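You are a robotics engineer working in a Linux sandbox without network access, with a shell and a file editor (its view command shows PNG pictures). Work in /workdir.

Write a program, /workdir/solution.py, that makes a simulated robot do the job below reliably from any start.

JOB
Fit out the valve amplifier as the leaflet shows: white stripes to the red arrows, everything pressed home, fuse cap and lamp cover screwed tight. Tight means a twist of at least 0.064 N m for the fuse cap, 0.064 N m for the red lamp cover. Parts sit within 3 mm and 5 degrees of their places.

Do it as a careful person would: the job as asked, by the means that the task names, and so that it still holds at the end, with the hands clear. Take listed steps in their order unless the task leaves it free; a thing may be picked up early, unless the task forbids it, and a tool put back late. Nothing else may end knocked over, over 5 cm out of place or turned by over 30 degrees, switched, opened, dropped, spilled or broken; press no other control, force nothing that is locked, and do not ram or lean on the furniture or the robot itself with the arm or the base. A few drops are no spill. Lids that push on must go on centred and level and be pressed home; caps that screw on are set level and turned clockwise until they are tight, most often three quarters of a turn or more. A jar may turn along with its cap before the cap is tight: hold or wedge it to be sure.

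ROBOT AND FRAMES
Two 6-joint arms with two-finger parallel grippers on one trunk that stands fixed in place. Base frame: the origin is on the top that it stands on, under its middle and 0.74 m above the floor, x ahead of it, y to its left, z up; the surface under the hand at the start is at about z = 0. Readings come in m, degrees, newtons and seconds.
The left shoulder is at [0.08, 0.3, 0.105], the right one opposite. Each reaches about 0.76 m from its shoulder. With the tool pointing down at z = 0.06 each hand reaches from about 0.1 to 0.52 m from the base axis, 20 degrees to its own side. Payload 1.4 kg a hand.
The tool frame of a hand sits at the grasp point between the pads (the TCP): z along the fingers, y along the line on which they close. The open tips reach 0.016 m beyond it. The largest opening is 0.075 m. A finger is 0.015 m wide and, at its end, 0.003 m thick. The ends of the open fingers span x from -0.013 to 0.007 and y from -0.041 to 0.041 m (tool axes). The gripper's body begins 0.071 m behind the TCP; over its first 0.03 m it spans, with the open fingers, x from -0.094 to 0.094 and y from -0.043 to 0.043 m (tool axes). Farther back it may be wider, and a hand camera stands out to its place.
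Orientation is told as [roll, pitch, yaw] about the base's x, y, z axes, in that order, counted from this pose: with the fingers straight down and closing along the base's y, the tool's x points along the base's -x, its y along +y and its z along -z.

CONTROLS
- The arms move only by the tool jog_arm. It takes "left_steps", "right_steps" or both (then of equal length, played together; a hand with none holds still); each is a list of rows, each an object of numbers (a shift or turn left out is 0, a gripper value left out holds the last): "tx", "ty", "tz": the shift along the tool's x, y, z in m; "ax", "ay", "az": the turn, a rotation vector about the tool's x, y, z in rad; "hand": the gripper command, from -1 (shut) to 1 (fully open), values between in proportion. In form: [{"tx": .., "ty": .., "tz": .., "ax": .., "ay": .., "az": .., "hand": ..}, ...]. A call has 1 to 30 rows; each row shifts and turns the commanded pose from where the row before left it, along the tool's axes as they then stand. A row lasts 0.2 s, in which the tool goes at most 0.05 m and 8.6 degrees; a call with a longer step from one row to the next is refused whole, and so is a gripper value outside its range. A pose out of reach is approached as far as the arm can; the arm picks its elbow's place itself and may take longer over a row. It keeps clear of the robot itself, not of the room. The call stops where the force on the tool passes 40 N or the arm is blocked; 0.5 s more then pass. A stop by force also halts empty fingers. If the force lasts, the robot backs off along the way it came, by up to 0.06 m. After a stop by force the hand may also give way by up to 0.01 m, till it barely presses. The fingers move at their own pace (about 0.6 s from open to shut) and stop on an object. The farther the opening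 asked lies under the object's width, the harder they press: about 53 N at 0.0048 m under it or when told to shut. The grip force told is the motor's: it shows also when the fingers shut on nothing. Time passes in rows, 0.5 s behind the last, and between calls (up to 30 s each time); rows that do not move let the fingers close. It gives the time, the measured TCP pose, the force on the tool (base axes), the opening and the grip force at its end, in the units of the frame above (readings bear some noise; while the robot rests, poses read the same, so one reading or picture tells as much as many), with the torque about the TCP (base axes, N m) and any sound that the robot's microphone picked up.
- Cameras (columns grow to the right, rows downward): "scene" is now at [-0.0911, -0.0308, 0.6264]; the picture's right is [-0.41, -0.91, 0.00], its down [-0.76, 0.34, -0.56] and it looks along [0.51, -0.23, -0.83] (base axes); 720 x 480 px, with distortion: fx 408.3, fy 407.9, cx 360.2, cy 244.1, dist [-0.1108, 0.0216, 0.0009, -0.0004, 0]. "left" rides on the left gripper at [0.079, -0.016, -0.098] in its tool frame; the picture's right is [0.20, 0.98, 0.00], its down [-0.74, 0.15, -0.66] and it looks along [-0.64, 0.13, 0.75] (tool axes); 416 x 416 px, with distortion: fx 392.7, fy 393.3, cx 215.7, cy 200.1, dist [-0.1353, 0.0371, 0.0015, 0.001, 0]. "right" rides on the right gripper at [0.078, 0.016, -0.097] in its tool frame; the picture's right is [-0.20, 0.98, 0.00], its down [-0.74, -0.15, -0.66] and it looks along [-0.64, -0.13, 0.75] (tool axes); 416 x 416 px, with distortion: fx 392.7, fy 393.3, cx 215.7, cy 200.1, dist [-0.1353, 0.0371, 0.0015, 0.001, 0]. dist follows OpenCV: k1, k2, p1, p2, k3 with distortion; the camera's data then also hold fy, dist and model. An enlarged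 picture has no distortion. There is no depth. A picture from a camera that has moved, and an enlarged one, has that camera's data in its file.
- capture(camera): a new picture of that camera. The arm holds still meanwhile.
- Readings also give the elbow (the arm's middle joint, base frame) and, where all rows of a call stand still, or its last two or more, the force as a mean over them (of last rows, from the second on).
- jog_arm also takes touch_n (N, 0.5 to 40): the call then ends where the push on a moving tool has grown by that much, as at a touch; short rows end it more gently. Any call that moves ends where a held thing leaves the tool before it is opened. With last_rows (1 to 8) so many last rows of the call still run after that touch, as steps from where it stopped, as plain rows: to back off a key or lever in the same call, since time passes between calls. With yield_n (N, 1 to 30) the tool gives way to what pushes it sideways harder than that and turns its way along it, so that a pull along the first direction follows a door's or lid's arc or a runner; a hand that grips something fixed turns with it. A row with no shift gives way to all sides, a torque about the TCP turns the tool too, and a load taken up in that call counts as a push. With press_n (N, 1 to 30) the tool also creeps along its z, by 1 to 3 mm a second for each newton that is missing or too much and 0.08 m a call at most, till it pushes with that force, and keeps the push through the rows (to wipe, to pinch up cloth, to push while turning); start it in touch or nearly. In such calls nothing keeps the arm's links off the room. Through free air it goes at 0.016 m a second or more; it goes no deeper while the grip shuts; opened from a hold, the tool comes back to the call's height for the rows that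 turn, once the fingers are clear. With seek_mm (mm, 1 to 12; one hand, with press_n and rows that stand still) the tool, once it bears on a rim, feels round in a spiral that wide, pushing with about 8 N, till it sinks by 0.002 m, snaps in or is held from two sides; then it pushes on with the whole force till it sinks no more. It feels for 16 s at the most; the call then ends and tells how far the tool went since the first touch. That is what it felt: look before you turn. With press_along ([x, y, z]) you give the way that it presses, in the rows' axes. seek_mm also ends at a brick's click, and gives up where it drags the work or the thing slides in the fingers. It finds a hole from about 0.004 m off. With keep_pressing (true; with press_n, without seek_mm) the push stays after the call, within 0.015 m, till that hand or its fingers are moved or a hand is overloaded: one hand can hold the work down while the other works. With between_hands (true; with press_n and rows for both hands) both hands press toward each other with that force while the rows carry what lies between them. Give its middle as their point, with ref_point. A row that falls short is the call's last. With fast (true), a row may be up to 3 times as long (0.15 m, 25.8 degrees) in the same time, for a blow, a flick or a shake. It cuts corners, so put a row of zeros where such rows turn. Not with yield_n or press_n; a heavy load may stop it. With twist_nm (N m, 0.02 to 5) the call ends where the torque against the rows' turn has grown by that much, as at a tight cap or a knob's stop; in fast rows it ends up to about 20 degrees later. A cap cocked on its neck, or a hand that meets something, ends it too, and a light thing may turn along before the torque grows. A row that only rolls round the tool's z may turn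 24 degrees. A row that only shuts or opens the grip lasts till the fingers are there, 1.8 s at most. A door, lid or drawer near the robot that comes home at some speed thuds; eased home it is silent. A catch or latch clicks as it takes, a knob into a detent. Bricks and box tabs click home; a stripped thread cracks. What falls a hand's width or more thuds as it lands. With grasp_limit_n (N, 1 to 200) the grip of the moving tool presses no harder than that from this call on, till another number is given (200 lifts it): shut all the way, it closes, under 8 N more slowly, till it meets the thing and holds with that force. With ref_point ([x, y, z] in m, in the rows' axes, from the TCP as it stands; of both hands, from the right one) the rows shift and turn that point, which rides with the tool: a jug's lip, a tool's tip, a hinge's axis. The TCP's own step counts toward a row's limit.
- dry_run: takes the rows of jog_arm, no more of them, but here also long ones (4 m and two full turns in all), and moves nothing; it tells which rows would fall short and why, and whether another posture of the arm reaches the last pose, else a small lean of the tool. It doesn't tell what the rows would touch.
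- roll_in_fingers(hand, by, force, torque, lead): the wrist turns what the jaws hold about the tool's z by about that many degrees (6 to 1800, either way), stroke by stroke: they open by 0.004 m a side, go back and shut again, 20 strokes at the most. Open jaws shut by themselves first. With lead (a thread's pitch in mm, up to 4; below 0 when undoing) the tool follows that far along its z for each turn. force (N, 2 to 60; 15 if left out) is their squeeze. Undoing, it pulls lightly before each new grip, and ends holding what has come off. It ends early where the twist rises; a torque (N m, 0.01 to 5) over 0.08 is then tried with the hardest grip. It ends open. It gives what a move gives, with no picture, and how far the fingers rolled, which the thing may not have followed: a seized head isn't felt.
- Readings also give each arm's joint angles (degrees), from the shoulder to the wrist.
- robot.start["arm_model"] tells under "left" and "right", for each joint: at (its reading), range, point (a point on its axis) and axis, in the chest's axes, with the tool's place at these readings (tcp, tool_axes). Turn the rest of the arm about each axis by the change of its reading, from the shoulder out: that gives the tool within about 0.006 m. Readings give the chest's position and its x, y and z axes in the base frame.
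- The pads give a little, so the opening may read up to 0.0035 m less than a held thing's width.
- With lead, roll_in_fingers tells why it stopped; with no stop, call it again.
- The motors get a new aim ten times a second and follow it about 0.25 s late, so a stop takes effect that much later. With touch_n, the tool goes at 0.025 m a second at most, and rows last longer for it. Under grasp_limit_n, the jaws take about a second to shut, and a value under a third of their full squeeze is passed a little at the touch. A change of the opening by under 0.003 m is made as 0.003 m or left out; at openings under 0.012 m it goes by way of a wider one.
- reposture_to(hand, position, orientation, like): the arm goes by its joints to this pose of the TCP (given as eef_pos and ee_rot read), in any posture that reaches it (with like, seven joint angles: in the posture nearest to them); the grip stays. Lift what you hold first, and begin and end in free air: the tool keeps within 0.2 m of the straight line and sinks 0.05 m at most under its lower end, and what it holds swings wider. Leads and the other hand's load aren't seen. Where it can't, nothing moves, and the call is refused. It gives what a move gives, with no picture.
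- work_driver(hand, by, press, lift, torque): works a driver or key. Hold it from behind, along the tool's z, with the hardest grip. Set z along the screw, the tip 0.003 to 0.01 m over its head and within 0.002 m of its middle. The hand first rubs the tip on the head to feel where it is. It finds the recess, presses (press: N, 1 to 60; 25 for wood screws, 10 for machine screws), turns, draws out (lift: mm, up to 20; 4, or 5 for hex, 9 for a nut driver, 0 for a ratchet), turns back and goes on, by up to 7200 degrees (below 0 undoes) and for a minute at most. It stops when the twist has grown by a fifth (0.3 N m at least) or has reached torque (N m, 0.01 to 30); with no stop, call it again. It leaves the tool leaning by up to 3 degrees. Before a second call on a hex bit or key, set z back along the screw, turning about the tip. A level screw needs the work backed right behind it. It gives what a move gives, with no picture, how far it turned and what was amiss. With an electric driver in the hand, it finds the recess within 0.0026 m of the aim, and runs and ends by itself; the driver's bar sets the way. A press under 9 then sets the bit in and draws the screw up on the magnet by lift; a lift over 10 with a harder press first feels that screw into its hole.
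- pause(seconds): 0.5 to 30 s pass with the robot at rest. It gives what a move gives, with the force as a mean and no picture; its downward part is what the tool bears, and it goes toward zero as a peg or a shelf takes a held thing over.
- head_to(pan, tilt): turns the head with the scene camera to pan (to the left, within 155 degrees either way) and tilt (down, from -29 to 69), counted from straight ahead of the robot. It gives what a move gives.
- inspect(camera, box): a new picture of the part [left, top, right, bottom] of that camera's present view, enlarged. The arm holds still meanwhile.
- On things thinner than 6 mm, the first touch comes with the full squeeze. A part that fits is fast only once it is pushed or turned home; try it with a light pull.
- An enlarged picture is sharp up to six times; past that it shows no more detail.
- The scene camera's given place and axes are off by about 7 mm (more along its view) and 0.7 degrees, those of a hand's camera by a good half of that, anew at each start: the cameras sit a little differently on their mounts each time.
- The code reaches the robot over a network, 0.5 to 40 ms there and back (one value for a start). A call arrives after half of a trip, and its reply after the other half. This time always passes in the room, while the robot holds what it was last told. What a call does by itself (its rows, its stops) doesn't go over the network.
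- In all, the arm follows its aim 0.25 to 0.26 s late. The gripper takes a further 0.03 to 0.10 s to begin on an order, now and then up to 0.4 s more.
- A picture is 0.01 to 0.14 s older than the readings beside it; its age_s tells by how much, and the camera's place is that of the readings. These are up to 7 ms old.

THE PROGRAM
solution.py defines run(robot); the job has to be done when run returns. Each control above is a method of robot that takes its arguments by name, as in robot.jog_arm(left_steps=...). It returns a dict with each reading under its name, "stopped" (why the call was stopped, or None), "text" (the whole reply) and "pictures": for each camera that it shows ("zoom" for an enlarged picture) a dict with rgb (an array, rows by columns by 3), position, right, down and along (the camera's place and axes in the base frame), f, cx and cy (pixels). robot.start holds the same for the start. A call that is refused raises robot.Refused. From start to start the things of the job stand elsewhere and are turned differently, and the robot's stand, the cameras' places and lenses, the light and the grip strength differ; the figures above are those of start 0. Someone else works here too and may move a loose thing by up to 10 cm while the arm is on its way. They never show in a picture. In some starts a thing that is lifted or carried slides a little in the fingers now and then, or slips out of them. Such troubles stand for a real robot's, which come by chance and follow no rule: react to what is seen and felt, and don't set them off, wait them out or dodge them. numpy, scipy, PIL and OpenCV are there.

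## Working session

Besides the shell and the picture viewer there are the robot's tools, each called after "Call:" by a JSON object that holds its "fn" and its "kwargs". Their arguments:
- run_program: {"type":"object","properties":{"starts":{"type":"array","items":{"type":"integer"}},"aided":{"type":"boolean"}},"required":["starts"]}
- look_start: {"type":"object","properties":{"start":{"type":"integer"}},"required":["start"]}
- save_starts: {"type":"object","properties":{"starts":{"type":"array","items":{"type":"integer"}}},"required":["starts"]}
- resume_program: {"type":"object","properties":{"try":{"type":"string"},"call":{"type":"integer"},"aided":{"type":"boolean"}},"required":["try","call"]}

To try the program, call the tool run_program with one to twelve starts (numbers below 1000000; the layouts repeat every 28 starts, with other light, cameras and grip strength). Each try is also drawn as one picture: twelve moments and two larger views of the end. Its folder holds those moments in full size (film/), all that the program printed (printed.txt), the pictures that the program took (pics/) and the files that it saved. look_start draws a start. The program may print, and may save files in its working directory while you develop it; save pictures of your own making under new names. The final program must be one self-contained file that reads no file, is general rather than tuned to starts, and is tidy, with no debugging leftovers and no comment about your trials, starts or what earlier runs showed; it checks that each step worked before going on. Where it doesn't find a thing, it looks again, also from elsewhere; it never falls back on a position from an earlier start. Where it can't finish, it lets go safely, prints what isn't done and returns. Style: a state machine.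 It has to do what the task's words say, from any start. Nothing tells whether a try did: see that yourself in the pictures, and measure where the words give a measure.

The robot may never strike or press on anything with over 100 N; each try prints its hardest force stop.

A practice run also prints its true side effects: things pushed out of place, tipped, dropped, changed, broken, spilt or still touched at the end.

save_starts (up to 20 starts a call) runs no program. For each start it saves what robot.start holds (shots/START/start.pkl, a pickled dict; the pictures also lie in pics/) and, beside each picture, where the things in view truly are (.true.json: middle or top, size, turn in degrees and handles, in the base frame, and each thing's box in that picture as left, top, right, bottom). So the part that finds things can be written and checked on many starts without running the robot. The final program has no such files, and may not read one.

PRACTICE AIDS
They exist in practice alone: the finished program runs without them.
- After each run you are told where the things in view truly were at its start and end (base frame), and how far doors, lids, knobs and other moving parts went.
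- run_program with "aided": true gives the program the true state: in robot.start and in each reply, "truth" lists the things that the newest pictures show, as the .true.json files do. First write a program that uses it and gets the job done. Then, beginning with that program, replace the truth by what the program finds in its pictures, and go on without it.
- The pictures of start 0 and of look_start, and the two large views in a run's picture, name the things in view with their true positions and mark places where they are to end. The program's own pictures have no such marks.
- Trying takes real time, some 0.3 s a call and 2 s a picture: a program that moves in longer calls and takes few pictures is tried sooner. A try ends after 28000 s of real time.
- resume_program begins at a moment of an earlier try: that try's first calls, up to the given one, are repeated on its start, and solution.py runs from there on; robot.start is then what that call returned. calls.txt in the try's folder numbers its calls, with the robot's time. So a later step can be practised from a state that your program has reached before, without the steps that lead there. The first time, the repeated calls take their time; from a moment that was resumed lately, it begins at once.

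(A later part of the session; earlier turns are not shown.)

```bash
cd /workdir && cat src/00*.py src/10_geometry.py src/20_calibration.py src/30_rig.py 2>/dev/null
```

```text
"""Fits out the valve amplifier in the order of its leaflet."""
import enum
import functools
import itertools
from dataclasses import dataclass, field

import cv2
import numpy as np
from scipy.ndimage import minimum_filter1d
from scipy.sparse.csgraph import dijkstra
from scipy.spatial import ConvexHull
from scipy.spatial.transform import Rotation

# ----------------------------------------------------------------------------
# Geometry and kinematics (metres and radians; poses are 4 x 4 matrices)
# ----------------------------------------------------------------------------

DEG, MM = np.pi / 180, 0.001
UP = np.array([0.0, 0.0, 1.0])
TOOL_DOWN = np.diag([-1.0, 1.0, -1.0])
SIDES = {"left": 1, "right": -1}
JOINT_LOW = np.array([-148, -88, 2, -88, 2, -118]) * DEG
JOINT_HIGH = np.array([173, 118, 175, 88, 178, 118]) * DEG
SHOULDER_OFFSET, UPPER_ARM, FOREARM, WRIST_DROP = 0.02, 0.264, (0.245, 0.0, 0.06), 0.074
WRIST_TO_TCP = np.array([-0.044, 0.0, -0.1663])


class Trouble(Exception):
    """A step has not worked."""


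def axis_turn(axis, angle):
    """Rotation matrices about the x, y or z axis (0, 1, 2) for one angle or an array of them."""
    angle = np.asarray(angle, float)
    i, j = (axis + 1) % 3, (axis + 2) % 3
    turn = np.zeros(angle.shape + (3, 3))
    turn[..., axis, axis] = 1
    turn[..., i, i] = turn[..., j, j] = np.cos(angle)
    turn[..., j, i] = np.sin(angle)
    turn[..., i, j] = -turn[..., j, i]
    return turn


def pose(turn=np.eye(3), place=(0.0, 0.0, 0.0)):
    turn, place = np.asarray(turn), np.asarray(place)
    result = np.zeros(np.broadcast_shapes(turn.shape[:-2], place.shape[:-1]) + (4, 4))
    result[..., :3, :3], result[..., :3, 3], result[..., 3, 3] = turn, place, 1
    return result


def spun(angle):
    return pose(axis_turn(2, angle))


def flat_pose(x, y, yaw, z=0.0):
    return pose(axis_turn(2, yaw), (x, y, z))


def inverse(frame):
    back = np.swapaxes(frame[..., :3, :3], -1, -2)
    return pose(back, -(back @ frame[..., :3, 3:])[..., 0])


def apply(frame, points):
    return np.asarray(points, float) @ np.swapaxes(frame[..., :3, :3], -1, -2) + (
        frame[..., None, :3, 3] if frame.ndim > 2 else frame[:3, 3])


def shifted(frame, shift):
    return pose(frame[..., :3, :3], frame[..., :3, 3] + shift)


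def from_step(step):
    """The pose made by a shift and a rotation vector."""
    return pose(cv2.Rodrigues(np.asarray(step[3:], float))[0], step[:3])


def step_between(start, end):
    """Shift and rotation vector from one pose to another, in the axes of the first."""
    change = inverse(start) @ end
    return np.concatenate([change[..., :3, 3], Rotation.from_matrix(change[..., :3, :3]).as_rotvec()], -1)


def unit(vector):
    return vector / np.maximum(np.linalg.norm(vector, axis=-1, keepdims=True), 1e-12)


def wrap(angle):
    return (angle + np.pi) % (2 * np.pi) - np.pi


def heading(vector):
    return np.arctan2(vector[..., 1], vector[..., 0])


def along_axis(axis, place, hint=UP):
    """A pose whose z is the axis and whose x lies toward the hint."""
    z = unit(np.asarray(axis, float))
    if abs(z @ unit(np.asarray(hint, float))) > 0.99:
        hint = np.eye(3)[np.argmin(abs(z))]
    x = unit(hint - z * (z @ hint))
    return pose(np.column_stack([x, np.cross(z, x), z]), place)


def circle(count):
    """Level unit vectors, evenly spread."""
    angles = np.arange(count) * 2 * np.pi / count
    return np.column_stack([np.cos(angles), np.sin(angles), 0 * angles])


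def other_side(side):
    return "left" if side == "right" else "right"


def arm_root(side):
    return np.array([0.06, 0.3 * SIDES[side], 0.105])


def link_frames(side, joints):
    """Frames of the upper arm, forearm, wrist, wrist's end and tool."""
    sign, q = SIDES[side], np.moveaxis(np.asarray(joints), -1, 0)
    turn = axis_turn(2, -sign * q[0])
    place = arm_root(side) + turn[..., 0] * SHOULDER_OFFSET
    frames = []
    for bend, link in ((q[1], (0, 0, UPPER_ARM)), (q[2] - np.pi / 2, FOREARM), (q[3] - np.pi / 2, (0, 0, -WRIST_DROP))):
        turn = turn @ axis_turn(1, bend)
        frames.append(pose(turn, place))
        place = place + turn @ np.array(link)
    turn = turn @ axis_turn(0, sign * (q[4] - np.pi / 2))
    frames.append(pose(turn, place))
    turn = turn @ axis_turn(2, sign * q[5])
    return frames + [pose(turn @ TOOL_DOWN, place + turn @ WRIST_TO_TCP)]


def tool_pose(side, joints):
    return link_frames(side, joints)[-1]


def joints_for(side, tool):
    """Elbow-up joint angles for tool poses; not a number where the arm is too short."""
    sign, turn = SIDES[side], tool[..., :3, :3] @ TOOL_DOWN
    wrist = tool[..., :3, 3] - turn @ WRIST_TO_TCP - arm_root(side)
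    swing = heading(wrist)
    rest = axis_turn(2, -swing) @ turn
    pitch = np.arctan2(rest[..., 0, 2], rest[..., 2, 2])
    out = np.hypot(wrist[..., 0], wrist[..., 1]) - SHOULDER_OFFSET + WRIST_DROP * np.sin(pitch)
    up = wrist[..., 2] + WRIST_DROP * np.cos(pitch)
    fore = np.linalg.norm(FOREARM)
    cosine = (out ** 2 + up ** 2 - UPPER_ARM ** 2 - fore ** 2) / (2 * UPPER_ARM * fore)
    bend = np.arccos(np.where(abs(cosine) <= 1, cosine, np.nan))
    shoulder = np.arctan2(out, up) - np.arctan2(fore * np.sin(bend), UPPER_ARM + fore * cosine)
    elbow = bend + np.arctan2(FOREARM[2], FOREARM[0])
    return np.stack([-sign * swing, shoulder, elbow, pitch + np.pi - shoulder - elbow,
                     np.pi / 2 - sign * np.arcsin(np.clip(rest[..., 1, 2], -1, 1)),
                     sign * np.arctan2(rest[..., 1, 0], rest[..., 1, 1])], -1)


def wrist_room(joints):
    """How far the wrist is from coming over the first joint's axis, where the arm loses its way."""
    q = np.moveaxis(np.asarray(joints), -1, 0)
    return (SHOULDER_OFFSET + UPPER_ARM * np.sin(q[1]) + FOREARM[0] * np.sin(q[1] + q[2]) - FOREARM[2] * np.cos(q[1] + q[2])
            + WRIST_DROP * np.sin(q[1] + q[2] + q[3]) - 0.04)


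def joint_margin(joints):
    """How far a posture is from the joints' ends and from the stretched or sideways-locked arm."""
    low = np.maximum(JOINT_LOW, np.array([-148, -88, 30, -88, 12, -118]) * DEG)
    high = np.minimum(JOINT_HIGH, np.array([173, 118, 175, 88, 168, 118]) * DEG)
    return np.nan_to_num(np.minimum(joints - low, high - joints).min(-1), nan=-1.0)


def gravity_torques(side, joints):
    """Rough torque of the arm's own weight about each joint."""
    upper, fore, wrist, end, tool = link_frames(side, joints)
    places = [frame[:3, 3] for frame in (upper, fore, wrist, end)]
    masses = [(1.3, (places[0] + places[1]) / 2), (1.0, (places[1] + places[2]) / 2),
              (0.8, (places[2] + places[3]) / 2), (0.75, places[3] + 0.07 * tool[:3, 2])]
    axes = [upper[:3, 1]] * 3 + [end[:3, 0] * SIDES[side]]
    torques = np.zeros(6)
    for k, (place, axis) in enumerate(zip(places, axes)):
        lever = sum(mass * (centre - place) for mass, centre in masses[k:])
        torques[k + 1] = 9.81 * (lever[0] * axis[1] - lever[1] * axis[0])
    return torques


def slopes(function, point, size=1e-5):
    """Value and Jacobian of a function, by differences."""
    value = function(point)
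    return value, np.stack([(function(point + size * e) - value) / size for e in np.eye(len(point))], -1)


# ----------------------------------------------------------------------------
# Pictures, and the calibration of arms and cameras against the chassis
# ----------------------------------------------------------------------------

DECK_Z, SOCKET_Z = 0.0555, 0.059
FRONT_SOCKETS = [(-0.002, y) for y in (0.136, 0.074, 0.012, -0.062, -0.124)]
BACK_SOCKETS = [(0.062, y) for y in (0.096, 0.034, -0.032)]
SHAFTS = [(-0.0635, y) for y in (0.150, 0.098, 0.046, -0.006)]
PIN_HOLES = [(0.00875 * np.cos(a), 0.00875 * np.sin(a)) for a in np.arange(22.5, 360, 45) * DEG]
DIAL_DOTS = [(0.017 * np.cos(a), 0.017 * np.sin(a)) for a in np.arange(-120, 121, 30) * DEG]
FINGERTIP = np.array([(5.6, 0.16, 15.2), (-4.7, 0.16, 15.2), (-31.7, 0.16, -12), (5.6, 7.4, -12), (5.6, 2.7, 15.2)]) * MM


class Picture:
    """A picture with its lens and the best known pose of its camera."""

    def __init__(self, camera, data):
        self.camera, self.rgb = camera, np.asarray(data["rgb"])
        self.size = np.array(self.rgb.shape[1::-1])
        self.focal = np.array([data["f"], data.get("fy", data["f"])])
        self.centre = np.array([data["cx"], data["cy"]])
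        self.distortion = np.asarray(data.get("dist", np.zeros(5)), float)
        left, _, right = np.linalg.svd(np.column_stack([data["right"], data["down"], data["along"]]))
        self.told = pose(left @ right, data["position"])
        self.frame = self.told

    def project(self, points, frame=None):
        """Pixels of points; far outside of the picture for points that the camera cannot see."""
        frame = self.frame if frame is None else frame
        local = (np.asarray(points) - frame[:3, 3]) @ frame[:3, :3]
        depth = np.maximum(local[..., 2], 1e-4)
        x, y = local[..., 0] / depth, local[..., 1] / depth
        square = x * x + y * y
        if self.distortion.any():
            k1, k2, p1, p2 = self.distortion[:4]
            gain = 1 + np.minimum(square, 2.5) * (k1 + k2 * np.minimum(square, 2.5))
            x, y = (x * gain + 2 * p1 * x * y + p2 * (square + 2 * x * x),
                    y * gain + 2 * p2 * x * y + p1 * (square + 2 * y * y))
        pixels = np.stack([x, y], -1) * self.focal + self.centre
        return np.where(((local[..., 2] > 0.01) & (square < 3))[..., None], pixels, -1e4)

    def rays(self, pixels):
        lens = np.array([[self.focal[0], 0, self.centre[0]], [0, self.focal[1], self.centre[1]], [0, 0, 1]])
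        flat = cv2.undistortPointsIter(np.reshape(pixels, (-1, 1, 2)).astype(float), lens, self.distortion,
                                       None, None, (cv2.TERM_CRITERIA_COUNT, 20, 0))[:, 0]
        return np.column_stack([flat, np.ones(len(flat))]) @ self.frame[:3, :3].T

    def on_level(self, pixels, z):
        rays = self.rays(pixels)
        return self.frame[:3, 3] + rays * (z - self.frame[2, 3]) / rays[:, 2:]

    def holds(self, pixels, border=1):
        return np.all((pixels >= border) & (pixels <= self.size - 1 - border), -1)

    def scale_at(self, point):
        """Metres for each pixel at that point."""
        return np.linalg.norm(point - self.frame[:3, 3], axis=-1) / self.focal[0]


def sample(image, pixels):
    """Image values at an array of pixels, interpolated."""
    flat = pixels.reshape(-1, 2).astype(np.float32)
    width = 1024
    padded = np.pad(flat, ((0, width - len(flat) % width), (0, 0))).reshape(-1, width, 2)
    values = cv2.remap(image, padded, None, cv2.INTER_LINEAR, borderMode=cv2.BORDER_REPLICATE)
    return values.reshape((-1,) + image.shape[2:])[:len(flat)].reshape(pixels.shape[:-1] + image.shape[2:])


def level_grid(x_range, y_range, z, step):
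    x, y = np.meshgrid(np.arange(*x_range, step), np.arange(*y_range, step), indexing="ij")
    return np.stack([x, y, np.full(x.shape, z)], -1)


def peak_of(scores):
    """Best score and its place between the cells, or None where that lies on the border."""
    i, j = np.unravel_index(np.argmax(scores), scores.shape)
    if not (0 < i < scores.shape[0] - 1 and 0 < j < scores.shape[1] - 1):
        return None
    place = []
    for k, (a, b, c) in ((i, scores[i - 1:i + 2, j]), (j, scores[i, j - 1:j + 2])):
        place.append(k + 0.5 * (a - c) / min(a - 2 * b + c, -1e-9))
    return scores[i, j], np.array(place)


def pattern(half, step, ground, discs):
    """A square drawing of discs, each given as x, y, radius and shade."""
    cells = np.arange(-round(half / step), round(half / step) + 1) * step
    drawing = np.full((len(cells), len(cells)), ground, np.float32)
    for x, y, radius, shade in discs:
        cover = np.clip((radius - np.hypot(cells[:, None] - x, cells - y)) / (1.5 * step) + 0.5, 0, 1)
        drawing += (cover * (shade - drawing)).astype(np.float32)
    return drawing


def find_pattern(picture, grey, frame, centre, drawing, step, reach, least):
    """The pixel at which a flat pattern shows that is expected round a point of the frame."""
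    cells = np.arange(-(len(drawing) // 2 + round(reach / step)), len(drawing) // 2 + round(reach / step) + 1) * step
    grid = np.stack(np.broadcast_arrays(cells[:, None], cells, 0.0), -1) + centre
    pixels = picture.project(apply(frame, grid))
    patch = sample(grey, pixels)
    found = peak_of(cv2.matchTemplate(patch, drawing, cv2.TM_CCOEFF_NORMED))
    if found is None or found[0] < least or patch.std() < 6:
        return None
    pixel = picture.project(apply(frame, centre + np.append(found[1] - round(reach / step), 0) * step))
    return pixel if picture.holds(pixel, 0.6 * step * len(drawing) / 2 / picture.scale_at(apply(frame, centre))) else None


def chassis_marks(picture, chassis, screens, reach=None):
    """Points of the chassis and their pixels: whole sockets and dials within a reach, else single holes and dots."""
    grey = picture.rgb.min(2).astype(np.float32)
    if reach:
        step = 0.0006
        socket = pattern(0.019, step, 0.5, [(0, 0, 0.0158, 1), (0, 0, 0.0042, 0), (-0.004, 0, 0.002, 0)]
                         + [(x, y, 0.0014, 0.1) for x, y in PIN_HOLES])
        dial = cv2.GaussianBlur(pattern(0.019, step, 0, [(x, y, 0.0014, 1) for x, y in DIAL_DOTS]), (0, 0), 1)
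        wanted = [((x, y, SOCKET_Z), socket, 0.7) for x, y in FRONT_SOCKETS + BACK_SOCKETS]
        wanted += [((x, y, DECK_Z), dial, 0.45) for x, y in SHAFTS]
    else:
        step, reach = 0.0003, 0.0018
        hole = cv2.GaussianBlur(pattern(0.0027, step, 1, [(0, 0, 0.0014, 0)]), (0, 0), 1)
        dot = cv2.GaussianBlur(pattern(0.003, step, 0, [(0, 0, 0.001, 1)]), (0, 0), 1.3)
        wanted = [((x + u, y + v, SOCKET_Z), hole, 0.8) for x, y in FRONT_SOCKETS + BACK_SOCKETS for u, v in PIN_HOLES]
        wanted += [((x + u, y + v, DECK_Z), dot, 0.8) for x, y in SHAFTS for u, v in DIAL_DOTS]
    points, pixels = [], []
    eye, places = picture.frame[:3, 3], apply(chassis, [centre for centre, _, _ in wanted]) + 0.002 * UP
    shows = (unit(eye - places)[:, 2] > 0.2) & picture.holds(picture.project(places), 0) & ~screens.hide(eye, places)
    for centre, drawing, least in itertools.compress(wanted, shows):
        pixel = find_pattern(picture, grey, chassis, np.array(centre), drawing, step, reach, least)
        if pixel is not None:
            points.append(centre)
            pixels.append(pixel)
    return np.reshape(points, (-1, 3)), np.reshape(pixels, (-1, 2))


class Calibration:
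    """A Kalman filter over the chassis' pose, the cameras' mounts and the errors of the joints.

    Each camera also has a passing error that is forgotten as its joints move on, so that
    the latest look at the chassis counts most while the arm stays near that posture.
    """

    PASSING = {"scene": np.array([3e-4] * 3 + [0.03 * DEG] * 3), "arm": np.array([0.1, 0.06, 0.06, 0.12, 0.14, 0.1]) * DEG}
< truncated lines 334-435 >
...       def over_chassis(state):
            return inverse(flat_pose(*state[self.at["chassis"]])) @ camera(state)

        self.locate(picture)
        chassis, count = self.chassis, 0
        scale = picture.scale_at(chassis[:3, 3] + UP * DECK_Z)
        for search in ([reach, 0.004] if reach else []):
            points, pixels = chassis_marks(picture, chassis, screens, search)
            if len(points) < 2:
                break
            state = self.fitted(picture, over_chassis, points, pixels, max(0.0008 / scale, 0.5))[0]
            picture.frame, chassis = camera(state), flat_pose(*state[self.at["chassis"]])
        points, pixels = chassis_marks(picture, chassis, screens)
        if len(points) >= 5:
            noise = max(0.00015 / scale, 0.35)
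            state, covariance, misses = self.fitted(picture, over_chassis, points, pixels, noise)
            count = int(np.sum(misses < 2.5 * noise))
            if count >= max(5, 0.6 * len(points)):
                self.state, self.covariance = state, covariance
            else:
                count = 0
        self.locate(picture)
        return count

    def take_in_fingertips(self, pictures, opening):
        """Refines a hand camera's mount from the open fingers, which are dark in all of its pictures."""
        lens, side, half, reach = pictures[0], pictures[0].camera, 26, 14
        shade = np.minimum(np.max([picture.rgb.max(2) for picture in pictures], 0), 110).astype(np.float32)
        state, covariance = self.state, self.covariance
        for _ in range(2):
            tips, pixels = [], []
            for outline in ((FINGERTIP + (0, opening / 2, 0)) * (1, sign, 1) for sign in (-1, 1)):
                corners = lens.project(outline, self.mount(side, state))
                centre = np.round(corners[0] + (0, 15))
                drawing = np.full((8 * (2 * half + 1),) * 2, 255, np.uint8)
                cv2.fillPoly(drawing, [np.round(8 * (corners - centre + half) + 3.5).astype(np.int32)], 0)
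                drawing = cv2.resize(drawing, None, fx=1 / 8, fy=1 / 8, interpolation=cv2.INTER_AREA).astype(np.float32)
                patch = cv2.getRectSubPix(shade, (2 * (half + reach) + 1,) * 2, tuple(centre))
                found = peak_of(cv2.matchTemplate(patch, drawing, cv2.TM_CCOEFF_NORMED))
                if found and found[0] > 0.85:
                    tips.append(outline[0])
                    pixels.append(corners[0] + found[1][::-1] - reach)
            if len(tips) < 2:
                return False
            state, covariance, _ = self.fitted(lens, functools.partial(self.mount, side), np.array(tips), np.array(pixels), 0.6)
        self.state, self.covariance = state, covariance
        return True

    def take_in_level(self, picture, point, level):
        """Refines the calibration from a point that is known to lie at a level; returns the change of the camera's pose."""
        camera, before = self.camera_model(picture), inverse(picture.frame)
        height, measure = slopes(lambda state: apply(camera(state) @ before, point)[2], self.state)
        gain = self.covariance @ measure / (measure @ self.covariance @ measure + 0.0015 ** 2)
        self.state = self.state + gain * np.clip(level - height, -0.005, 0.005)
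        self.covariance = self.covariance - np.outer(gain, measure @ self.covariance)
        self.locate(picture)
        return picture.frame @ before

    def fix_chassis(self):
        """From now on the chassis is where it is now thought to be, and all else is told against it."""
        index = self.at["chassis"]
        shared = self.covariance[:, index]
        self.covariance = self.covariance - shared @ np.linalg.solve(shared[index], shared.T) + 1e-14 * np.eye(len(self.state))


def read_tool(reply, side):
    turn = Rotation.from_euler("xyz", reply[side + "_ee_rot"], degrees=True).as_matrix()
    return pose(turn @ TOOL_DOWN, reply[side + "_eef_pos"])


def find_chassis(picture):
    """The chassis' x, y and yaw from its eight white sockets in a wide picture, or None."""
    step = 0.003
    grid = level_grid((0.0, 0.8), (-0.8, 0.8), SOCKET_Z, step)
    pixels = picture.project(grid)
    grey = sample(picture.rgb.min(2).astype(np.float32), pixels) * picture.holds(pixels)
    socket = pattern(0.024, step, 0.5, [(0, 0, 0.0158, 1), (0, 0, 0.005, 0.4)])
    match = cv2.matchTemplate(np.pad(grey.astype(np.float32), len(socket) // 2), socket, cv2.TM_CCOEFF_NORMED)
    match = cv2.dilate(np.clip(np.nan_to_num(match), 0, 1), np.ones((2, 2))) ** 2
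    best = (0.0, None)
    for yaw in np.arange(-45, 45.1, 1.5) * DEG:
        offsets = np.round(np.array(FRONT_SOCKETS + BACK_SOCKETS) @ axis_turn(2, yaw)[:2, :2].T / step).astype(int)
        total = sum(np.roll(match, -offset, (0, 1)) for offset in offsets)
        cell = np.unravel_index(np.argmax(total), total.shape)
        best = max(best, (total[cell], (*grid[cell][:2], yaw)), key=lambda entry: entry[0])
    return best[1] if best[0] > 2.5 else None


# ----------------------------------------------------------------------------
# The robot, moved in true (calibrated) poses
# ----------------------------------------------------------------------------

FULL_OPENING = 0.075
ROW_SECONDS = 0.2
JOINT_LAG = 0.3 * DEG
STIFFNESS = np.array([85.0, 85.0, 85.0, 12.0, 12.0, 12.0])
ROW_KEYS = ("tx", "ty", "tz", "ax", "ay", "az")


def straight_poses(start, end, count):
    """Evenly spaced poses after the start, up to the end."""
    step = step_between(start, end)
    shares = np.arange(1, count + 1)[:, None] / count
    return start @ pose(Rotation.from_rotvec(shares * step[3:]).as_matrix(), shares * step[:3])


def bent(side, joints, point, force):
    """What the soft arm has to be told, so that in this posture a point of the tool exerts that force."""
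    return joints + slopes(lambda posture: apply(tool_pose(side, posture), point), joints)[1].T @ force / STIFFNESS


class Rig:
    """The arms, the head and the cameras."""

    def __init__(self, robot):
        self.robot, self.reply = robot, robot.start
        self.calibration = Calibration(robot.start)
        self.commanded = {side: read_tool(robot.start, side) for side in SIDES}
        self.lenses = {name: Picture(name, data) for name, data in robot.start["pictures"].items()}
        self.aim = {side: FULL_OPENING for side in SIDES}
        self.heard = ""

    def call(self, control, **arguments):
        try:
            reply = getattr(self.robot, control)(**arguments)
        except self.robot.Refused as refusal:
            raise Trouble(f"{control} was refused: {refusal}") from None
        self.heard += "".join(line for line in reply["text"].splitlines() if line.startswith("heard"))
        if "left_eef_pos" in reply:
            self.reply = reply
            for side in SIDES:
                self.calibration.arm_moved(side, self.read_joints(side))
        return reply

    def read_joints(self, side):
        joints = joints_for(side, read_tool(self.reply, side))
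        told = np.array(self.reply[side + "_joint angles"])[[0, 1, 3, 4, 5, 6]] * DEG
        return joints if np.all(abs(joints - told) < 1 * DEG) else told

    def joints(self, side):
        return self.calibration.true_joints(side, self.read_joints(side))

    def tool(self, side):
        return tool_pose(side, self.joints(side))

    def width(self, side):
        return self.reply[side + "_width"]

    def force(self, side):
        return np.array(self.reply[side + "_contact_force"])

    # Looking

    def turn_head(self, point):
        offset = point - self.lenses["scene"].told[:3, 3]
        tilt = np.arctan2(-offset[2], np.hypot(offset[0], offset[1]))
        self.call("head_to", pan=float(np.clip(heading(offset) / DEG, -150, 150)), tilt=float(np.clip(tilt / DEG, -25, 68)))
        self.calibration.head_moved()
        return self.look("scene")

    def look(self, camera):
        picture = Picture(camera, self.call("capture", camera=camera)["pictures"][camera])
        self.calibration.locate(picture)
        self.lenses[camera] = picture
        return picture

    def lens(self, camera):
        """The camera as it stands now, for telling where things will show."""
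        lens = self.lenses[camera]
        view = Picture.__new__(Picture)
        view.__dict__.update(lens.__dict__)
        if camera != "scene":
            view.told = read_tool(self.reply, camera) @ self.calibration.nominal_mount[camera]
        self.calibration.locate(view)
        return view

    def look_closely(self, camera, points, border=0.01):
        """An enlarged picture of these points, or None if they are out of view."""
        lens, points = self.lens(camera), np.reshape(points, (-1, 3))
        pixels = lens.project(points)
        if pixels.min() < -2000 or not lens.holds(pixels.mean(0), 4):
            return None
        half = (np.ptp(pixels, axis=0) / 2 + border / lens.scale_at(points.mean(0)))
        half = np.maximum(half, lens.size / 12)
        middle = (pixels.min(0) + pixels.max(0)) / 2
        low, high = np.maximum(middle - half, 0), np.minimum(middle + half, lens.size - 1)
        if np.all(high - low > 0.8 * lens.size):
            return self.look(camera)
        reply = self.call("inspect", camera=camera, box=[int(round(v)) for v in (*low, *high)])
        picture = Picture(camera, reply["pictures"]["zoom"])
        self.calibration.locate(picture)
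        return picture

    # Moving

    def jog(self, side, joints, opening=None, **options):
        """Runs through true postures, one for each row. The fingers narrow in the first row or widen in the last."""
        joints = np.reshape(joints, (-1, 6))
        if np.isnan(joints).any():
            raise Trouble("a pose is out of reach")
        anchors = np.unique(np.r_[np.arange(0, len(joints), 5), len(joints) - 1])
        errors = np.array([joints[k] - self.calibration.read_joints(side, joints[k]) for k in anchors])
        errors = np.column_stack([np.interp(np.arange(len(joints)), anchors, column) for column in errors.T])
        poses = tool_pose(side, np.clip(joints - errors, JOINT_LOW, JOINT_HIGH))
        steps = step_between(np.concatenate([self.commanded[side][None], poses[:-1]]), poses)
        rows = [dict(zip(ROW_KEYS, map(float, step))) for step in steps]
        if opening is not None:
            row = rows[0 if opening < self.aim[side] else -1]
            row["hand"] = self.grip_command(side, opening)
        for first in range(0, len(rows), 30):
            reply = self.call("jog_arm", **{side + "_steps": rows[first:first + 30]}, **options)
            if reply["stopped"] or "out of reach" in reply["text"]:
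                self.relax(side)
                if "twist" in (reply["stopped"] or ""):
                    return reply
                raise Trouble(f"the {side} arm did not get through its move: {reply['stopped'] or 'out of reach'}")
        self.commanded[side] = poses[-1]
        return reply

    def relax(self, side):
        """Makes the pose in which the arm stands its commanded one."""
        self.call("reposture_to", hand=side, position=self.reply[side + "_eef_pos"], orientation=self.reply[side + "_ee_rot"])
        self.commanded[side] = read_tool(self.reply, side)

    def grip_command(self, side, opening):
        self.aim[side] = float(np.clip(opening, 0, FULL_OPENING))
        return 2 * self.aim[side] / FULL_OPENING - 1

    def set_fingers(self, side, opening, squeeze=200.0):
        self.call("jog_arm", **{side + "_steps": [{"hand": self.grip_command(side, opening)}]}, grasp_limit_n=squeeze)

    def glide(self, side, target, speed=0.08, lead=0.0):
        """Moves the tool in a straight line; the lead is added to the joints to make up for their lag."""
        start = self.tool(side)
        step = step_between(start, target)
        count = int(np.ceil(max(np.linalg.norm(step[:3]) / (speed * ROW_SECONDS), np.linalg.norm(step[3:]) / (6 * DEG), 1)))
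        return self.jog(side, joints_for(side, straight_poses(start, target, count)) + lead)

    def lead_toward(self, side, target):
        """By how much the joints have to be told past a pose to get there."""
        return JOINT_LAG * np.clip((joints_for(side, target) - self.joints(side)) / JOINT_LAG, -1, 1)

    def push(self, side, point, force):
        """Bends the soft arm so that a point of the tool pushes straight down; returns the reply."""
        told = self.calibration.true_joints(side, joints_for(side, self.commanded[side]))
        goal = bent(side, self.joints(side), point, -UP * force)
        return self.jog(side, told + np.array([0.4, 0.75, 1, 1])[:, None] * (goal - told))

    def ease(self, side):
        """Takes the push off the arm."""
        told = self.calibration.true_joints(side, joints_for(side, self.commanded[side]))
        self.jog(side, np.linspace(told, self.joints(side), 3)[1:])


class Descent:
    """Brings a point of the tool exactly over a place and lowers it from there.

    Friction leaves each joint short of its aim by a steady amount if it always comes from
    the same side, so each approach starts a little higher and learns from the one before.
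    """

    def __init__(self, rig, side, point, target):
        self.rig, self.side, self.point, self.target = rig, side, point, target
        run_up = joints_for(side, shifted(target, 0.007 * UP)) - joints_for(side, target)
        self.run_up = np.copysign(np.maximum(abs(run_up), 0.7 * DEG), run_up)
        self.lead = -JOINT_LAG * np.sign(self.run_up)

    def miss(self):
        return apply(self.rig.tool(self.side), self.point) - apply(self.target, self.point)

    def hover_at(self, target, tolerance):
        self.target, goal = target, joints_for(self.side, target)
        for _ in range(4):
            self.rig.jog(self.side, [goal + self.run_up] * 2 + [goal + share * self.run_up + self.lead for share in (0.4, 0)])
            self.lead = np.clip(self.lead + goal - self.rig.joints(self.side), -4 * JOINT_LAG, 4 * JOINT_LAG)
            if np.linalg.norm(self.miss()[:2]) < tolerance:
                return

    def sink(self, depth, speed=0.02):
        """Goes down by so much; returns how far the point has stayed above that."""
        start, self.target = self.target, shifted(self.target, -depth * UP)
        poses = straight_poses(start, self.target, int(np.ceil(max(abs(depth) / (speed * ROW_SECONDS), 1))))
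        self.rig.jog(self.side, joints_for(self.side, poses) + self.lead)
        return self.miss()[2]

    def feel_down(self, rim, level):
        """Lowers the point in short steps past a rim, till it is held up or at the level; returns how high it then is."""
        for stop in np.unique(np.maximum(rim - np.array([0.004, 0.009, 0.02, 0.045, 0.07]), level - 0.001))[::-1]:
            if self.sink(apply(self.target, self.point)[2] - stop, 0.02 if stop > rim - 0.01 else 0.05) > 0.0028:
                break
        return apply(self.rig.tool(self.side), self.point)[2]
```

```bash
cd /workdir && sed -n 140,250p src/20_calibration.py
```

```text
    the latest look at the chassis counts most while the arm stays near that posture.
    """

    PASSING = {"scene": np.array([3e-4] * 3 + [0.03 * DEG] * 3), "arm": np.array([0.1, 0.06, 0.06, 0.12, 0.14, 0.1]) * DEG}
    MOUNT_SPREAD = [0.003, 0.003, 0.008] + [0.35 * DEG] * 3

    def __init__(self, start):
        blocks = {"chassis": ([0, 0, 0], [0.02, 0.02, 0.05]),
                  "scene mount": ([0] * 6, [0.005, 0.005, 0.015] + [0.6 * DEG] * 3),
                  "scene passing": ([0] * 6, self.PASSING["scene"])}
        self.nominal_mount, self.joints, self.play = {}, {}, {}
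        for side in SIDES:
            blocks[side + " mount"] = ([0] * 6, self.MOUNT_SPREAD)
            blocks[side + " zero"] = ([0] * 6, np.array([0.7, 0.7, 0.7, 1.5, 1.5, 2.5]) * DEG)
            blocks[side + " flex"] = (np.array([0, 0.03, 0.03, 0.3, 0.3, 0]) * DEG, np.array([0, 0.05, 0.05, 0.3, 0.3, 0]) * DEG)
            blocks[side + " play"] = (np.array([0.12, 0.03, 0.02, 0.02, 0.05, 0.04]) * DEG,
                                      np.array([0.06, 0.02, 0.02, 0.04, 0.05, 0.05]) * DEG)
            blocks[side + " sag"] = (np.array([0, 0, 0, 0.11, 0.15, 0]) * DEG, np.array([0, 0, 0, 0.1, 0.1, 0]) * DEG)
            blocks[side + " passing"] = ([0] * 6, self.PASSING["arm"])
            tool = read_tool(start, side)
            self.nominal_mount[side] = inverse(tool) @ Picture(side, start["pictures"][side]).told
            self.joints[side], self.play[side] = joints_for(side, tool), np.zeros(6)
        ends = np.cumsum([len(mean) for mean, _ in blocks.values()])
        self.at = {name: np.arange(end - len(blocks[name][0]), end) for name, end in zip(blocks, ends)}
        self.state = np.concatenate([mean for mean, _ in blocks.values()]).astype(float)
        self.covariance = np.diag(np.concatenate([spread for _, spread in blocks.values()]) ** 2 + 1e-14)

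    @property
    def chassis(self):
        return flat_pose(*self.state[self.at["chassis"]])

    def forget(self, block, kept, spread):
        index = self.at[block]
        self.state[index] *= kept
        gain = np.ones(len(self.state))
        gain[index] = kept
        self.covariance *= np.outer(gain, gain)
        self.covariance[index, index] += (1 - np.square(kept)) * np.square(spread)

    def place_chassis(self, x, y, yaw):
        self.forget("chassis", 0.0, [0.015, 0.015, 0.04])
        self.state[self.at["chassis"]] = x, y, yaw

    def head_moved(self):
        self.forget("scene passing", 0.0, self.PASSING["scene"])

    def arm_moved(self, side, joints):
        change = joints - self.joints[side]
        self.joints[side] = joints
        self.play[side] = np.clip(self.play[side] - change / (0.15 * DEG), -1, 1)
        self.forget(side + " passing", np.exp(-abs(change) / (12 * DEG)), self.PASSING["arm"])

    def joint_errors(self, side, torques, state=None):
        state = self.state if state is None else state
        zero, flex, play, sag, passing = (state[self.at[f"{side} {name}"]] for name in ("zero", "flex", "play", "sag", "passing"))
        return zero + flex * torques + play * self.play[side] + sag * np.tanh(torques / 0.1) + passing

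    def true_joints(self, side, read):
        return read + self.joint_errors(side, gravity_torques(side, read))

    def read_joints(self, side, true):
        rough = true - self.joint_errors(side, gravity_torques(side, true))
        return true - self.joint_errors(side, gravity_torques(side, rough))

    def mount(self, side, state=None):
        state = self.state if state is None else state
        return self.nominal_mount[side] @ from_step(state[self.at[side + " mount"]])

    def camera_model(self, picture):
        """The camera's true pose as a function of the filter's state."""
        side = picture.camera
        if side == "scene":
            return lambda state: picture.told @ from_step(state[self.at["scene mount"]] + state[self.at["scene passing"]])
        read = joints_for(side, picture.told @ inverse(self.nominal_mount[side]))
        torques = gravity_torques(side, read)
        return lambda state: tool_pose(side, read + self.joint_errors(side, torques, state)) @ self.mount(side, state)

    def locate(self, picture):
        picture.frame = self.camera_model(picture)(self.state)

    def fitted(self, picture, camera, points, pixels, noise):
        """State, covariance and pixel misses after taking in where points show; camera gives its pose among them for a state."""
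        used = np.concatenate([index for name, index in self.at.items() if name.startswith((picture.camera, "chassis"))])
        state, weights = self.state.copy(), np.ones(len(points))
        for turn in range(4):
            frame = camera(state)
            if turn < 2:
                moves = np.zeros((6, len(state)))
                moves[:, used] = step_between(frame, np.array([camera(state + 1e-5 * e) for e in np.eye(len(state))[used]])).T / 1e-5
            expected, pixel_slopes = slopes(lambda step: picture.project(points, frame @ from_step(step)), np.zeros(6))
            misses = np.linalg.norm(pixels - expected, axis=1)
            if turn:
                weights = 1 / (1 + (misses / (2.5 * noise)) ** 2) ** 2
            scale = (np.sqrt(weights) / noise)[:, None]
            rows, triangle = np.linalg.qr((pixel_slopes * scale[..., None]).reshape(-1, 6))
            measure = triangle @ moves
            gain = np.linalg.solve(measure @ self.covariance @ measure.T + np.eye(len(measure)), measure @ self.covariance).T
            state = self.state + gain @ (rows.T @ ((pixels - expected) * scale).ravel() + measure @ (state - self.state))
        covariance = self.covariance - gain @ measure @ self.covariance
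        return state, (covariance + covariance.T) / 2, misses

    def take_in(self, picture, screens, reach=None):
        """Refines the calibration from a picture of the chassis; returns how many marks agree."""
        camera = self.camera_model(picture)

        def over_chassis(state):
            return inverse(flat_pose(*state[self.at["chassis"]])) @ camera(state)

        self.locate(picture)
        chassis, count = self.chassis, 0
        scale = picture.scale_at(chassis[:3, 3] + UP * DECK_Z)
```

```bash
cd /workdir && cat src/40_space.py
```

```text
# ----------------------------------------------------------------------------
# Obstacles, the arm's own shape, and routes between postures
# ----------------------------------------------------------------------------

FAR, FLOOR_GIVE = 0.06, 0.002
TIP_Z, FINGER_EDGE_X = 0.016, 0.007


@dataclass
class Solid:
    """A box, or a cylinder round its z, given by the pose of its middle and its half sizes."""

    frame: np.ndarray
    half: np.ndarray
    is_round: bool = False

    def distance(self, points):
        local = abs((points - self.frame[:3, 3]) @ self.frame[:3, :3])
        if self.is_round:
            beyond = np.stack([np.hypot(local[..., 0], local[..., 1]), local[..., 2]], -1) - self.half[1:]
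        else:
            beyond = local - self.half
        return np.linalg.norm(np.maximum(beyond, 0), axis=-1) + np.minimum(beyond.max(-1), 0)

    def corners(self):
        if self.is_round:
            outline = [(np.cos(a), np.sin(a), z) for a in np.arange(16) * np.pi / 8 for z in (-1, 1)]
        else:
            outline = list(itertools.product((-1, 1), repeat=3))
        return apply(self.frame, outline * self.half)


def box(frame, low, high):
    return Solid(frame @ pose(place=np.add(low, high) / 2), np.subtract(high, low) / 2)


def cylinder(frame, radius, bottom, top, centre=(0.0, 0.0)):
    return Solid(frame @ pose(place=(*centre, (bottom + top) / 2)), np.array([radius, radius, (top - bottom) / 2]), True)


def rod(start, end, radius):
    return cylinder(along_axis(np.subtract(end, start), start), radius, 0, np.linalg.norm(np.subtract(end, start)))


def gaps(solids, centres, radii, floor=True):
    """The least distance, up to FAR, between the solids and each set of spheres."""
    flat, radii = centres.reshape(-1, 3), np.broadcast_to(radii, centres.shape[:-1]).ravel()
    least = np.minimum(flat[:, 2] - radii + FLOOR_GIVE, FAR) if floor else np.full(len(flat), FAR)
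    x, y, z = np.ascontiguousarray(flat.T)
    low, high, reach = flat.min(0, initial=np.inf), flat.max(0, initial=-np.inf), radii + FAR
    for solid in solids:
        middle, extent = solid.frame[:3, 3], abs(solid.frame[:3, :3]) @ solid.half
        if np.all((middle + extent + 2 * FAR > low) & (middle - extent - 2 * FAR < high)):
            near = np.flatnonzero((abs(x - middle[0]) < extent[0] + reach) & (abs(y - middle[1]) < extent[1] + reach)
                                  & (abs(z - middle[2]) < extent[2] + reach))
            least[near] = np.minimum(least[near], solid.distance(flat[near]) - radii[near])
    return least.reshape(centres.shape[:-1]).min(-1)


def finger_back(z):
    """How far the finger's slanted edge reaches along the tool's x."""
    return np.interp(z, (-0.058, -0.04, TIP_Z), (-0.095, -0.058, -0.007))


def finger_thickness(z):
    return np.interp(z, (-0.058, -0.02, TIP_Z), (0.028, 0.012, 0.003))


def hand_spheres(side, opening):
    """Spheres (x, y, z, radius) that fill the hand, in the tool's frame."""
    spheres = []
    for z in (0.0145, 0.008, 0.0, -0.01, -0.022, -0.036, -0.052):
        thickness = finger_thickness(z)
        radius = min(thickness / 2, 0.006)
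        for x in np.linspace(FINGER_EDGE_X - radius, finger_back(z) + radius, 2 if z > 0 else 3 if z > -0.03 else 4):
            for out in {radius, thickness - radius}:
                spheres += [(x, sign * (opening / 2 + out), z, radius) for sign in (-1, 1)]
    spheres += [(x, y, -0.076, 0.016) for x in (-0.084, -0.059, -0.034, -0.009) for y in (-0.031, 0, 0.031)]
    spheres += [(-0.044, 0, z, 0.032) for z in (-0.11, -0.145)] + [(-0.085, 0, -0.102, 0.018)]
    spheres += [(x, -0.016 * SIDES[side] * (x + 0.02) / 0.1, -0.122, 0.01) for x in (0.0, 0.025, 0.05)]
    return np.array(spheres + [(0.085, -0.016 * SIDES[side], -0.109, 0.022)])


LINK_SPHERES = [np.array(spheres) for spheres in (
    [(0, 0, 0.18, 0.048), (0, 0, UPPER_ARM, 0.06)],
    [(0.03, 0, 0.05, 0.058)] + [(x, 0, 0.06, 0.042) for x in (0.09, 0.15, 0.2)],
    [(0, 0, 0, 0.045), (0.05, 0, -0.02, 0.04), (0.06, 0, -0.065, 0.045), (0, 0, -WRIST_DROP, 0.036)])]


def arm_spheres(side, joints, on_tool):
    """Centres and radii of the spheres of the arm's links and of those that ride on the tool."""
    frames = link_frames(side, np.reshape(joints, (-1, 6)))
    sets = LINK_SPHERES + [on_tool]
    centres = [apply(frame, spheres[..., :3]) for frame, spheres in zip(frames[:3] + frames[-1:], sets)]
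    return np.concatenate(centres, -2), np.concatenate([spheres[..., 3].ravel()[:spheres.shape[-2]] for spheres in sets])


def own_arm_gaps(side, joints):
    """How far the hand is from where the robot would stop it: near the upper arm, an arm's foot or the head's mast."""
    upper, *_, tool = link_frames(side, np.reshape(joints, (-1, 6)))
    local = apply(inverse(upper) @ tool, [(0.085, 0, -0.109), (0, 0, -0.076), (-0.085, 0, -0.076), (0, 0, 0)])
    local[..., 2] -= np.clip(local[..., 2], 0, UPPER_ARM)
    palm = apply(tool, [(0.012, 0, -0.08)])[:, 0]
    posts = [rod(arm_root(arm) * (1, 1, 0), arm_root(arm) * (1, 1, 0.65), 0.001) for arm in SIDES] + [rod((0, 0, 0), (-0.05, 0, 0.5), 0.001)]
    return np.minimum(np.linalg.norm(local, axis=-1).min(-1) - 0.092, np.min([post.distance(palm) for post in posts], 0) - 0.138)


def arm_solids(side, joints):
    """The arm and its hand, without the fingers."""
    upper, fore, wrist, _, tool = link_frames(side, joints)
    lens = (0.085, -0.016 * SIDES[side], -0.109)
    return [rod(upper[:3, 3], fore[:3, 3], 0.045), rod(apply(fore, (-0.06, 0, 0.03)), apply(fore, (0.07, 0, 0.03)), 0.065),
            rod(apply(fore, (0, 0, 0.06)), wrist[:3, 3], 0.045), box(wrist, (-0.045, -0.045, -0.11), (0.105, 0.045, 0.045)),
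            box(tool, (-0.1, -0.047, -0.095), (0.008, 0.047, -0.058)), cylinder(tool, 0.033, -0.17, -0.09, (-0.044, 0)),
            rod(apply(tool, (-0.02, 0, -0.122)), apply(tool, lens), 0.009), box(tool @ pose(place=lens), [-0.02] * 3, [0.02] * 3)]


def finger_corners(tool, opening):
    """The corner points of each of the two fingers."""
    corners = np.array([(x, opening / 2 + out, z) for z in (TIP_Z, -0.04, -0.058)
                        for x, out in ((FINGER_EDGE_X, 0), (FINGER_EDGE_X, finger_thickness(z)), (finger_back(z), 0))])
    return [apply(tool, corners * (1, sign, 1)) for sign in (-1, 1)]


class Screens:
    """Convex bodies, given by their corners, that hide what is behind them."""

    def __init__(self, bodies):
        self.planes = [np.unique(ConvexHull(corners).equations.round(7), axis=0) for corners in bodies]
        self.middles = np.reshape([corners.mean(0) for corners in bodies], (-1, 3))
        self.radii = np.array([np.linalg.norm(corners - corners.mean(0), axis=1).max() for corners in bodies])

    def hide(self, eye, points):
        rays = np.reshape(points, (-1, 3)) - eye
        hidden = np.zeros(len(rays), bool)
        if len(rays):
            way, distances = unit(rays.mean(0)), np.linalg.norm(self.middles - eye, axis=1)
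            apart = np.arccos(np.clip(unit(self.middles - eye) @ way, -1, 1)) - np.arcsin(np.minimum(self.radii / distances, 1))
            for index in np.flatnonzero((apart < np.arccos(min((unit(rays) @ way).min(), 1))) | (distances < self.radii)):
                planes = self.planes[index]
                start, slope = planes[:, :3] @ eye + planes[:, 3], rays @ planes[:, :3].T
                if start.max() > 0 and not np.any((start > 0) & (start + slope.min(0) > 0)):
                    reach = -start / np.where(abs(slope) < 1e-12, 1e-12, slope)
                    hidden |= np.where(slope < 0, reach, 0).max(1) < np.where(slope >= 0, reach, 1).min(1).clip(max=0.995)
        return hidden.reshape(np.shape(points)[:-1])


def trunk_solids():
    solids = [cylinder(pose(), 0.056, -0.1, 0.03), rod((0, 0, 0), (-0.01, 0, 0.2), 0.035), rod((0, 0, 0.15), (-0.1, 0, 0.57), 0.035)]
    for root in (pose(place=arm_root(side) * (1, 1, 0)) for side in SIDES):
        solids += [cylinder(root, 0.047, 0, 0.14), box(root, (-0.039, -0.104, -0.1), (0.039, 0.104, 0.002))]
    return solids


def sweep(start, end):
    """The size of a joint move, roughly in rows at the plain pace."""
    return np.max(abs(end - start) / (np.array([6, 6, 6.5, 8, 8, 8]) * DEG), axis=-1)


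class Router:
    """Finds routes for one arm, with what rides on its tool, among solids."""

    ROOM = 0.022

    def __init__(self, side, solids, on_tool):
        self.side, self.solids, self.on_tool = side, solids, on_tool

    def gaps(self, joints):
        own = np.minimum(wrist_room(joints), own_arm_gaps(self.side, joints))
        return np.minimum(gaps(self.solids, *arm_spheres(self.side, joints, self.on_tool)), own)

    def ways_out(self, joints):
        """Postures above this one and nearer to the shoulder."""
        tool = tool_pose(self.side, joints)
        inward = unit((arm_root(self.side) - tool[:3, 3]) * (1, 1, 0))
        shifts = [UP * up + inward * back for up, back in ((0.03, 0), (0.07, 0), (0.12, 0), (0.07, 0.04), (0.13, 0.06), (0.19, 0.1))]
        found = joints_for(self.side, np.array([shifted(tool, shift) for shift in shifts + [-0.06 * tool[:3, 2]]]))
        raised = [joints - np.array([0, bend, 0, 0, 0, 0]) * DEG for bend in (8, 18, 32)]
        folded = [np.r_[joints[0], np.array([-20, 100, 60, 90]) * DEG, joints[5]]]
        found = np.concatenate([found[~np.isnan(found).any(1)], raised, folded])
        return np.clip(found, JOINT_LOW, JOINT_HIGH)

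    def route(self, start, goal):
        """Postures from the start to the goal, joined by free straight joint moves."""
        ends = np.array([start, goal])
        end_gaps, end_places = self.gaps(ends) - 0.0015, tool_pose(self.side, ends)[:, :3, 3]

        def is_free(first, second):
            joints = np.linspace(first, second, 2 + int(4 * sweep(first, second)))
            away = np.linalg.norm(tool_pose(self.side, joints)[:, None, :3, 3] - end_places, axis=-1)
            return np.all(self.gaps(joints) >= np.minimum(self.ROOM, (end_gaps + 0.2 * np.maximum(away - 0.02, 0)).min(1)))

        if is_free(start, goal):
            return ends
        nodes = np.concatenate([ends, self.ways_out(start), self.ways_out(goal)])
        chance = np.random.default_rng(0)
        blocked = np.zeros((2, 2), bool)
        for _ in range(4):
            blocked = np.pad(blocked, (0, len(nodes) - len(blocked)))
            lengths, checked = sweep(nodes[:, None], nodes) + 1, set()
            for _ in range(120):
                length, before = dijkstra(np.where(blocked, 0, lengths), indices=0, return_predecessors=True)
                if np.isinf(length[1]):
                    break
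                chain = [1]
                while chain[-1]:
                    chain.append(before[chain[-1]])
                for edge in zip(chain, chain[1:]):
                    if edge not in checked and not is_free(*nodes[list(edge)]):
                        blocked[edge] = blocked[edge[::-1]] = True
                        break
                    checked.add(edge)
                else:
                    return nodes[chain[::-1]]
            more = np.clip(nodes[chance.integers(len(nodes), size=60)] + chance.normal(0, 14 * DEG, (60, 6)), JOINT_LOW, JOINT_HIGH)
            nodes = np.concatenate([nodes, more[np.argsort(-self.gaps(more), kind="stable")[:12]]])
        raise Trouble("no free route")

    def rows(self, route):
        """A posture for each row: quick in open space, slow near things, round corners and at both ends."""
        rows = []
        for first, second in zip(route, route[1:]):
            joints = np.linspace(first, second, 3 + int(4 * sweep(first, second)))
            tools = tool_pose(self.side, joints)
            steps = step_between(tools[:-1], tools[1:])
            pace = np.interp(minimum_filter1d(self.gaps(joints), 5)[1:], (0.005, 0.025, FAR), (0.45, 1.0, 2.0))
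            times = np.maximum(np.linalg.norm(steps[:, :3], axis=1) / 0.047, np.linalg.norm(steps[:, 3:], axis=1) / (9 * DEG))
            done = np.cumsum(times) - times / 2
            pace = np.minimum(pace, np.sqrt(0.25 + 1.2 * np.minimum(done, times.sum() - done)))
            clock = np.r_[0, np.cumsum(np.maximum(times / pace, 1e-6))]
            ticks = np.linspace(0, clock[-1], 1 + int(np.ceil(clock[-1])))[1:]
            rows += list(first + np.interp(ticks, clock, np.linspace(0, 1, len(clock)))[:, None] * (second - first))
        return np.array(rows)
```

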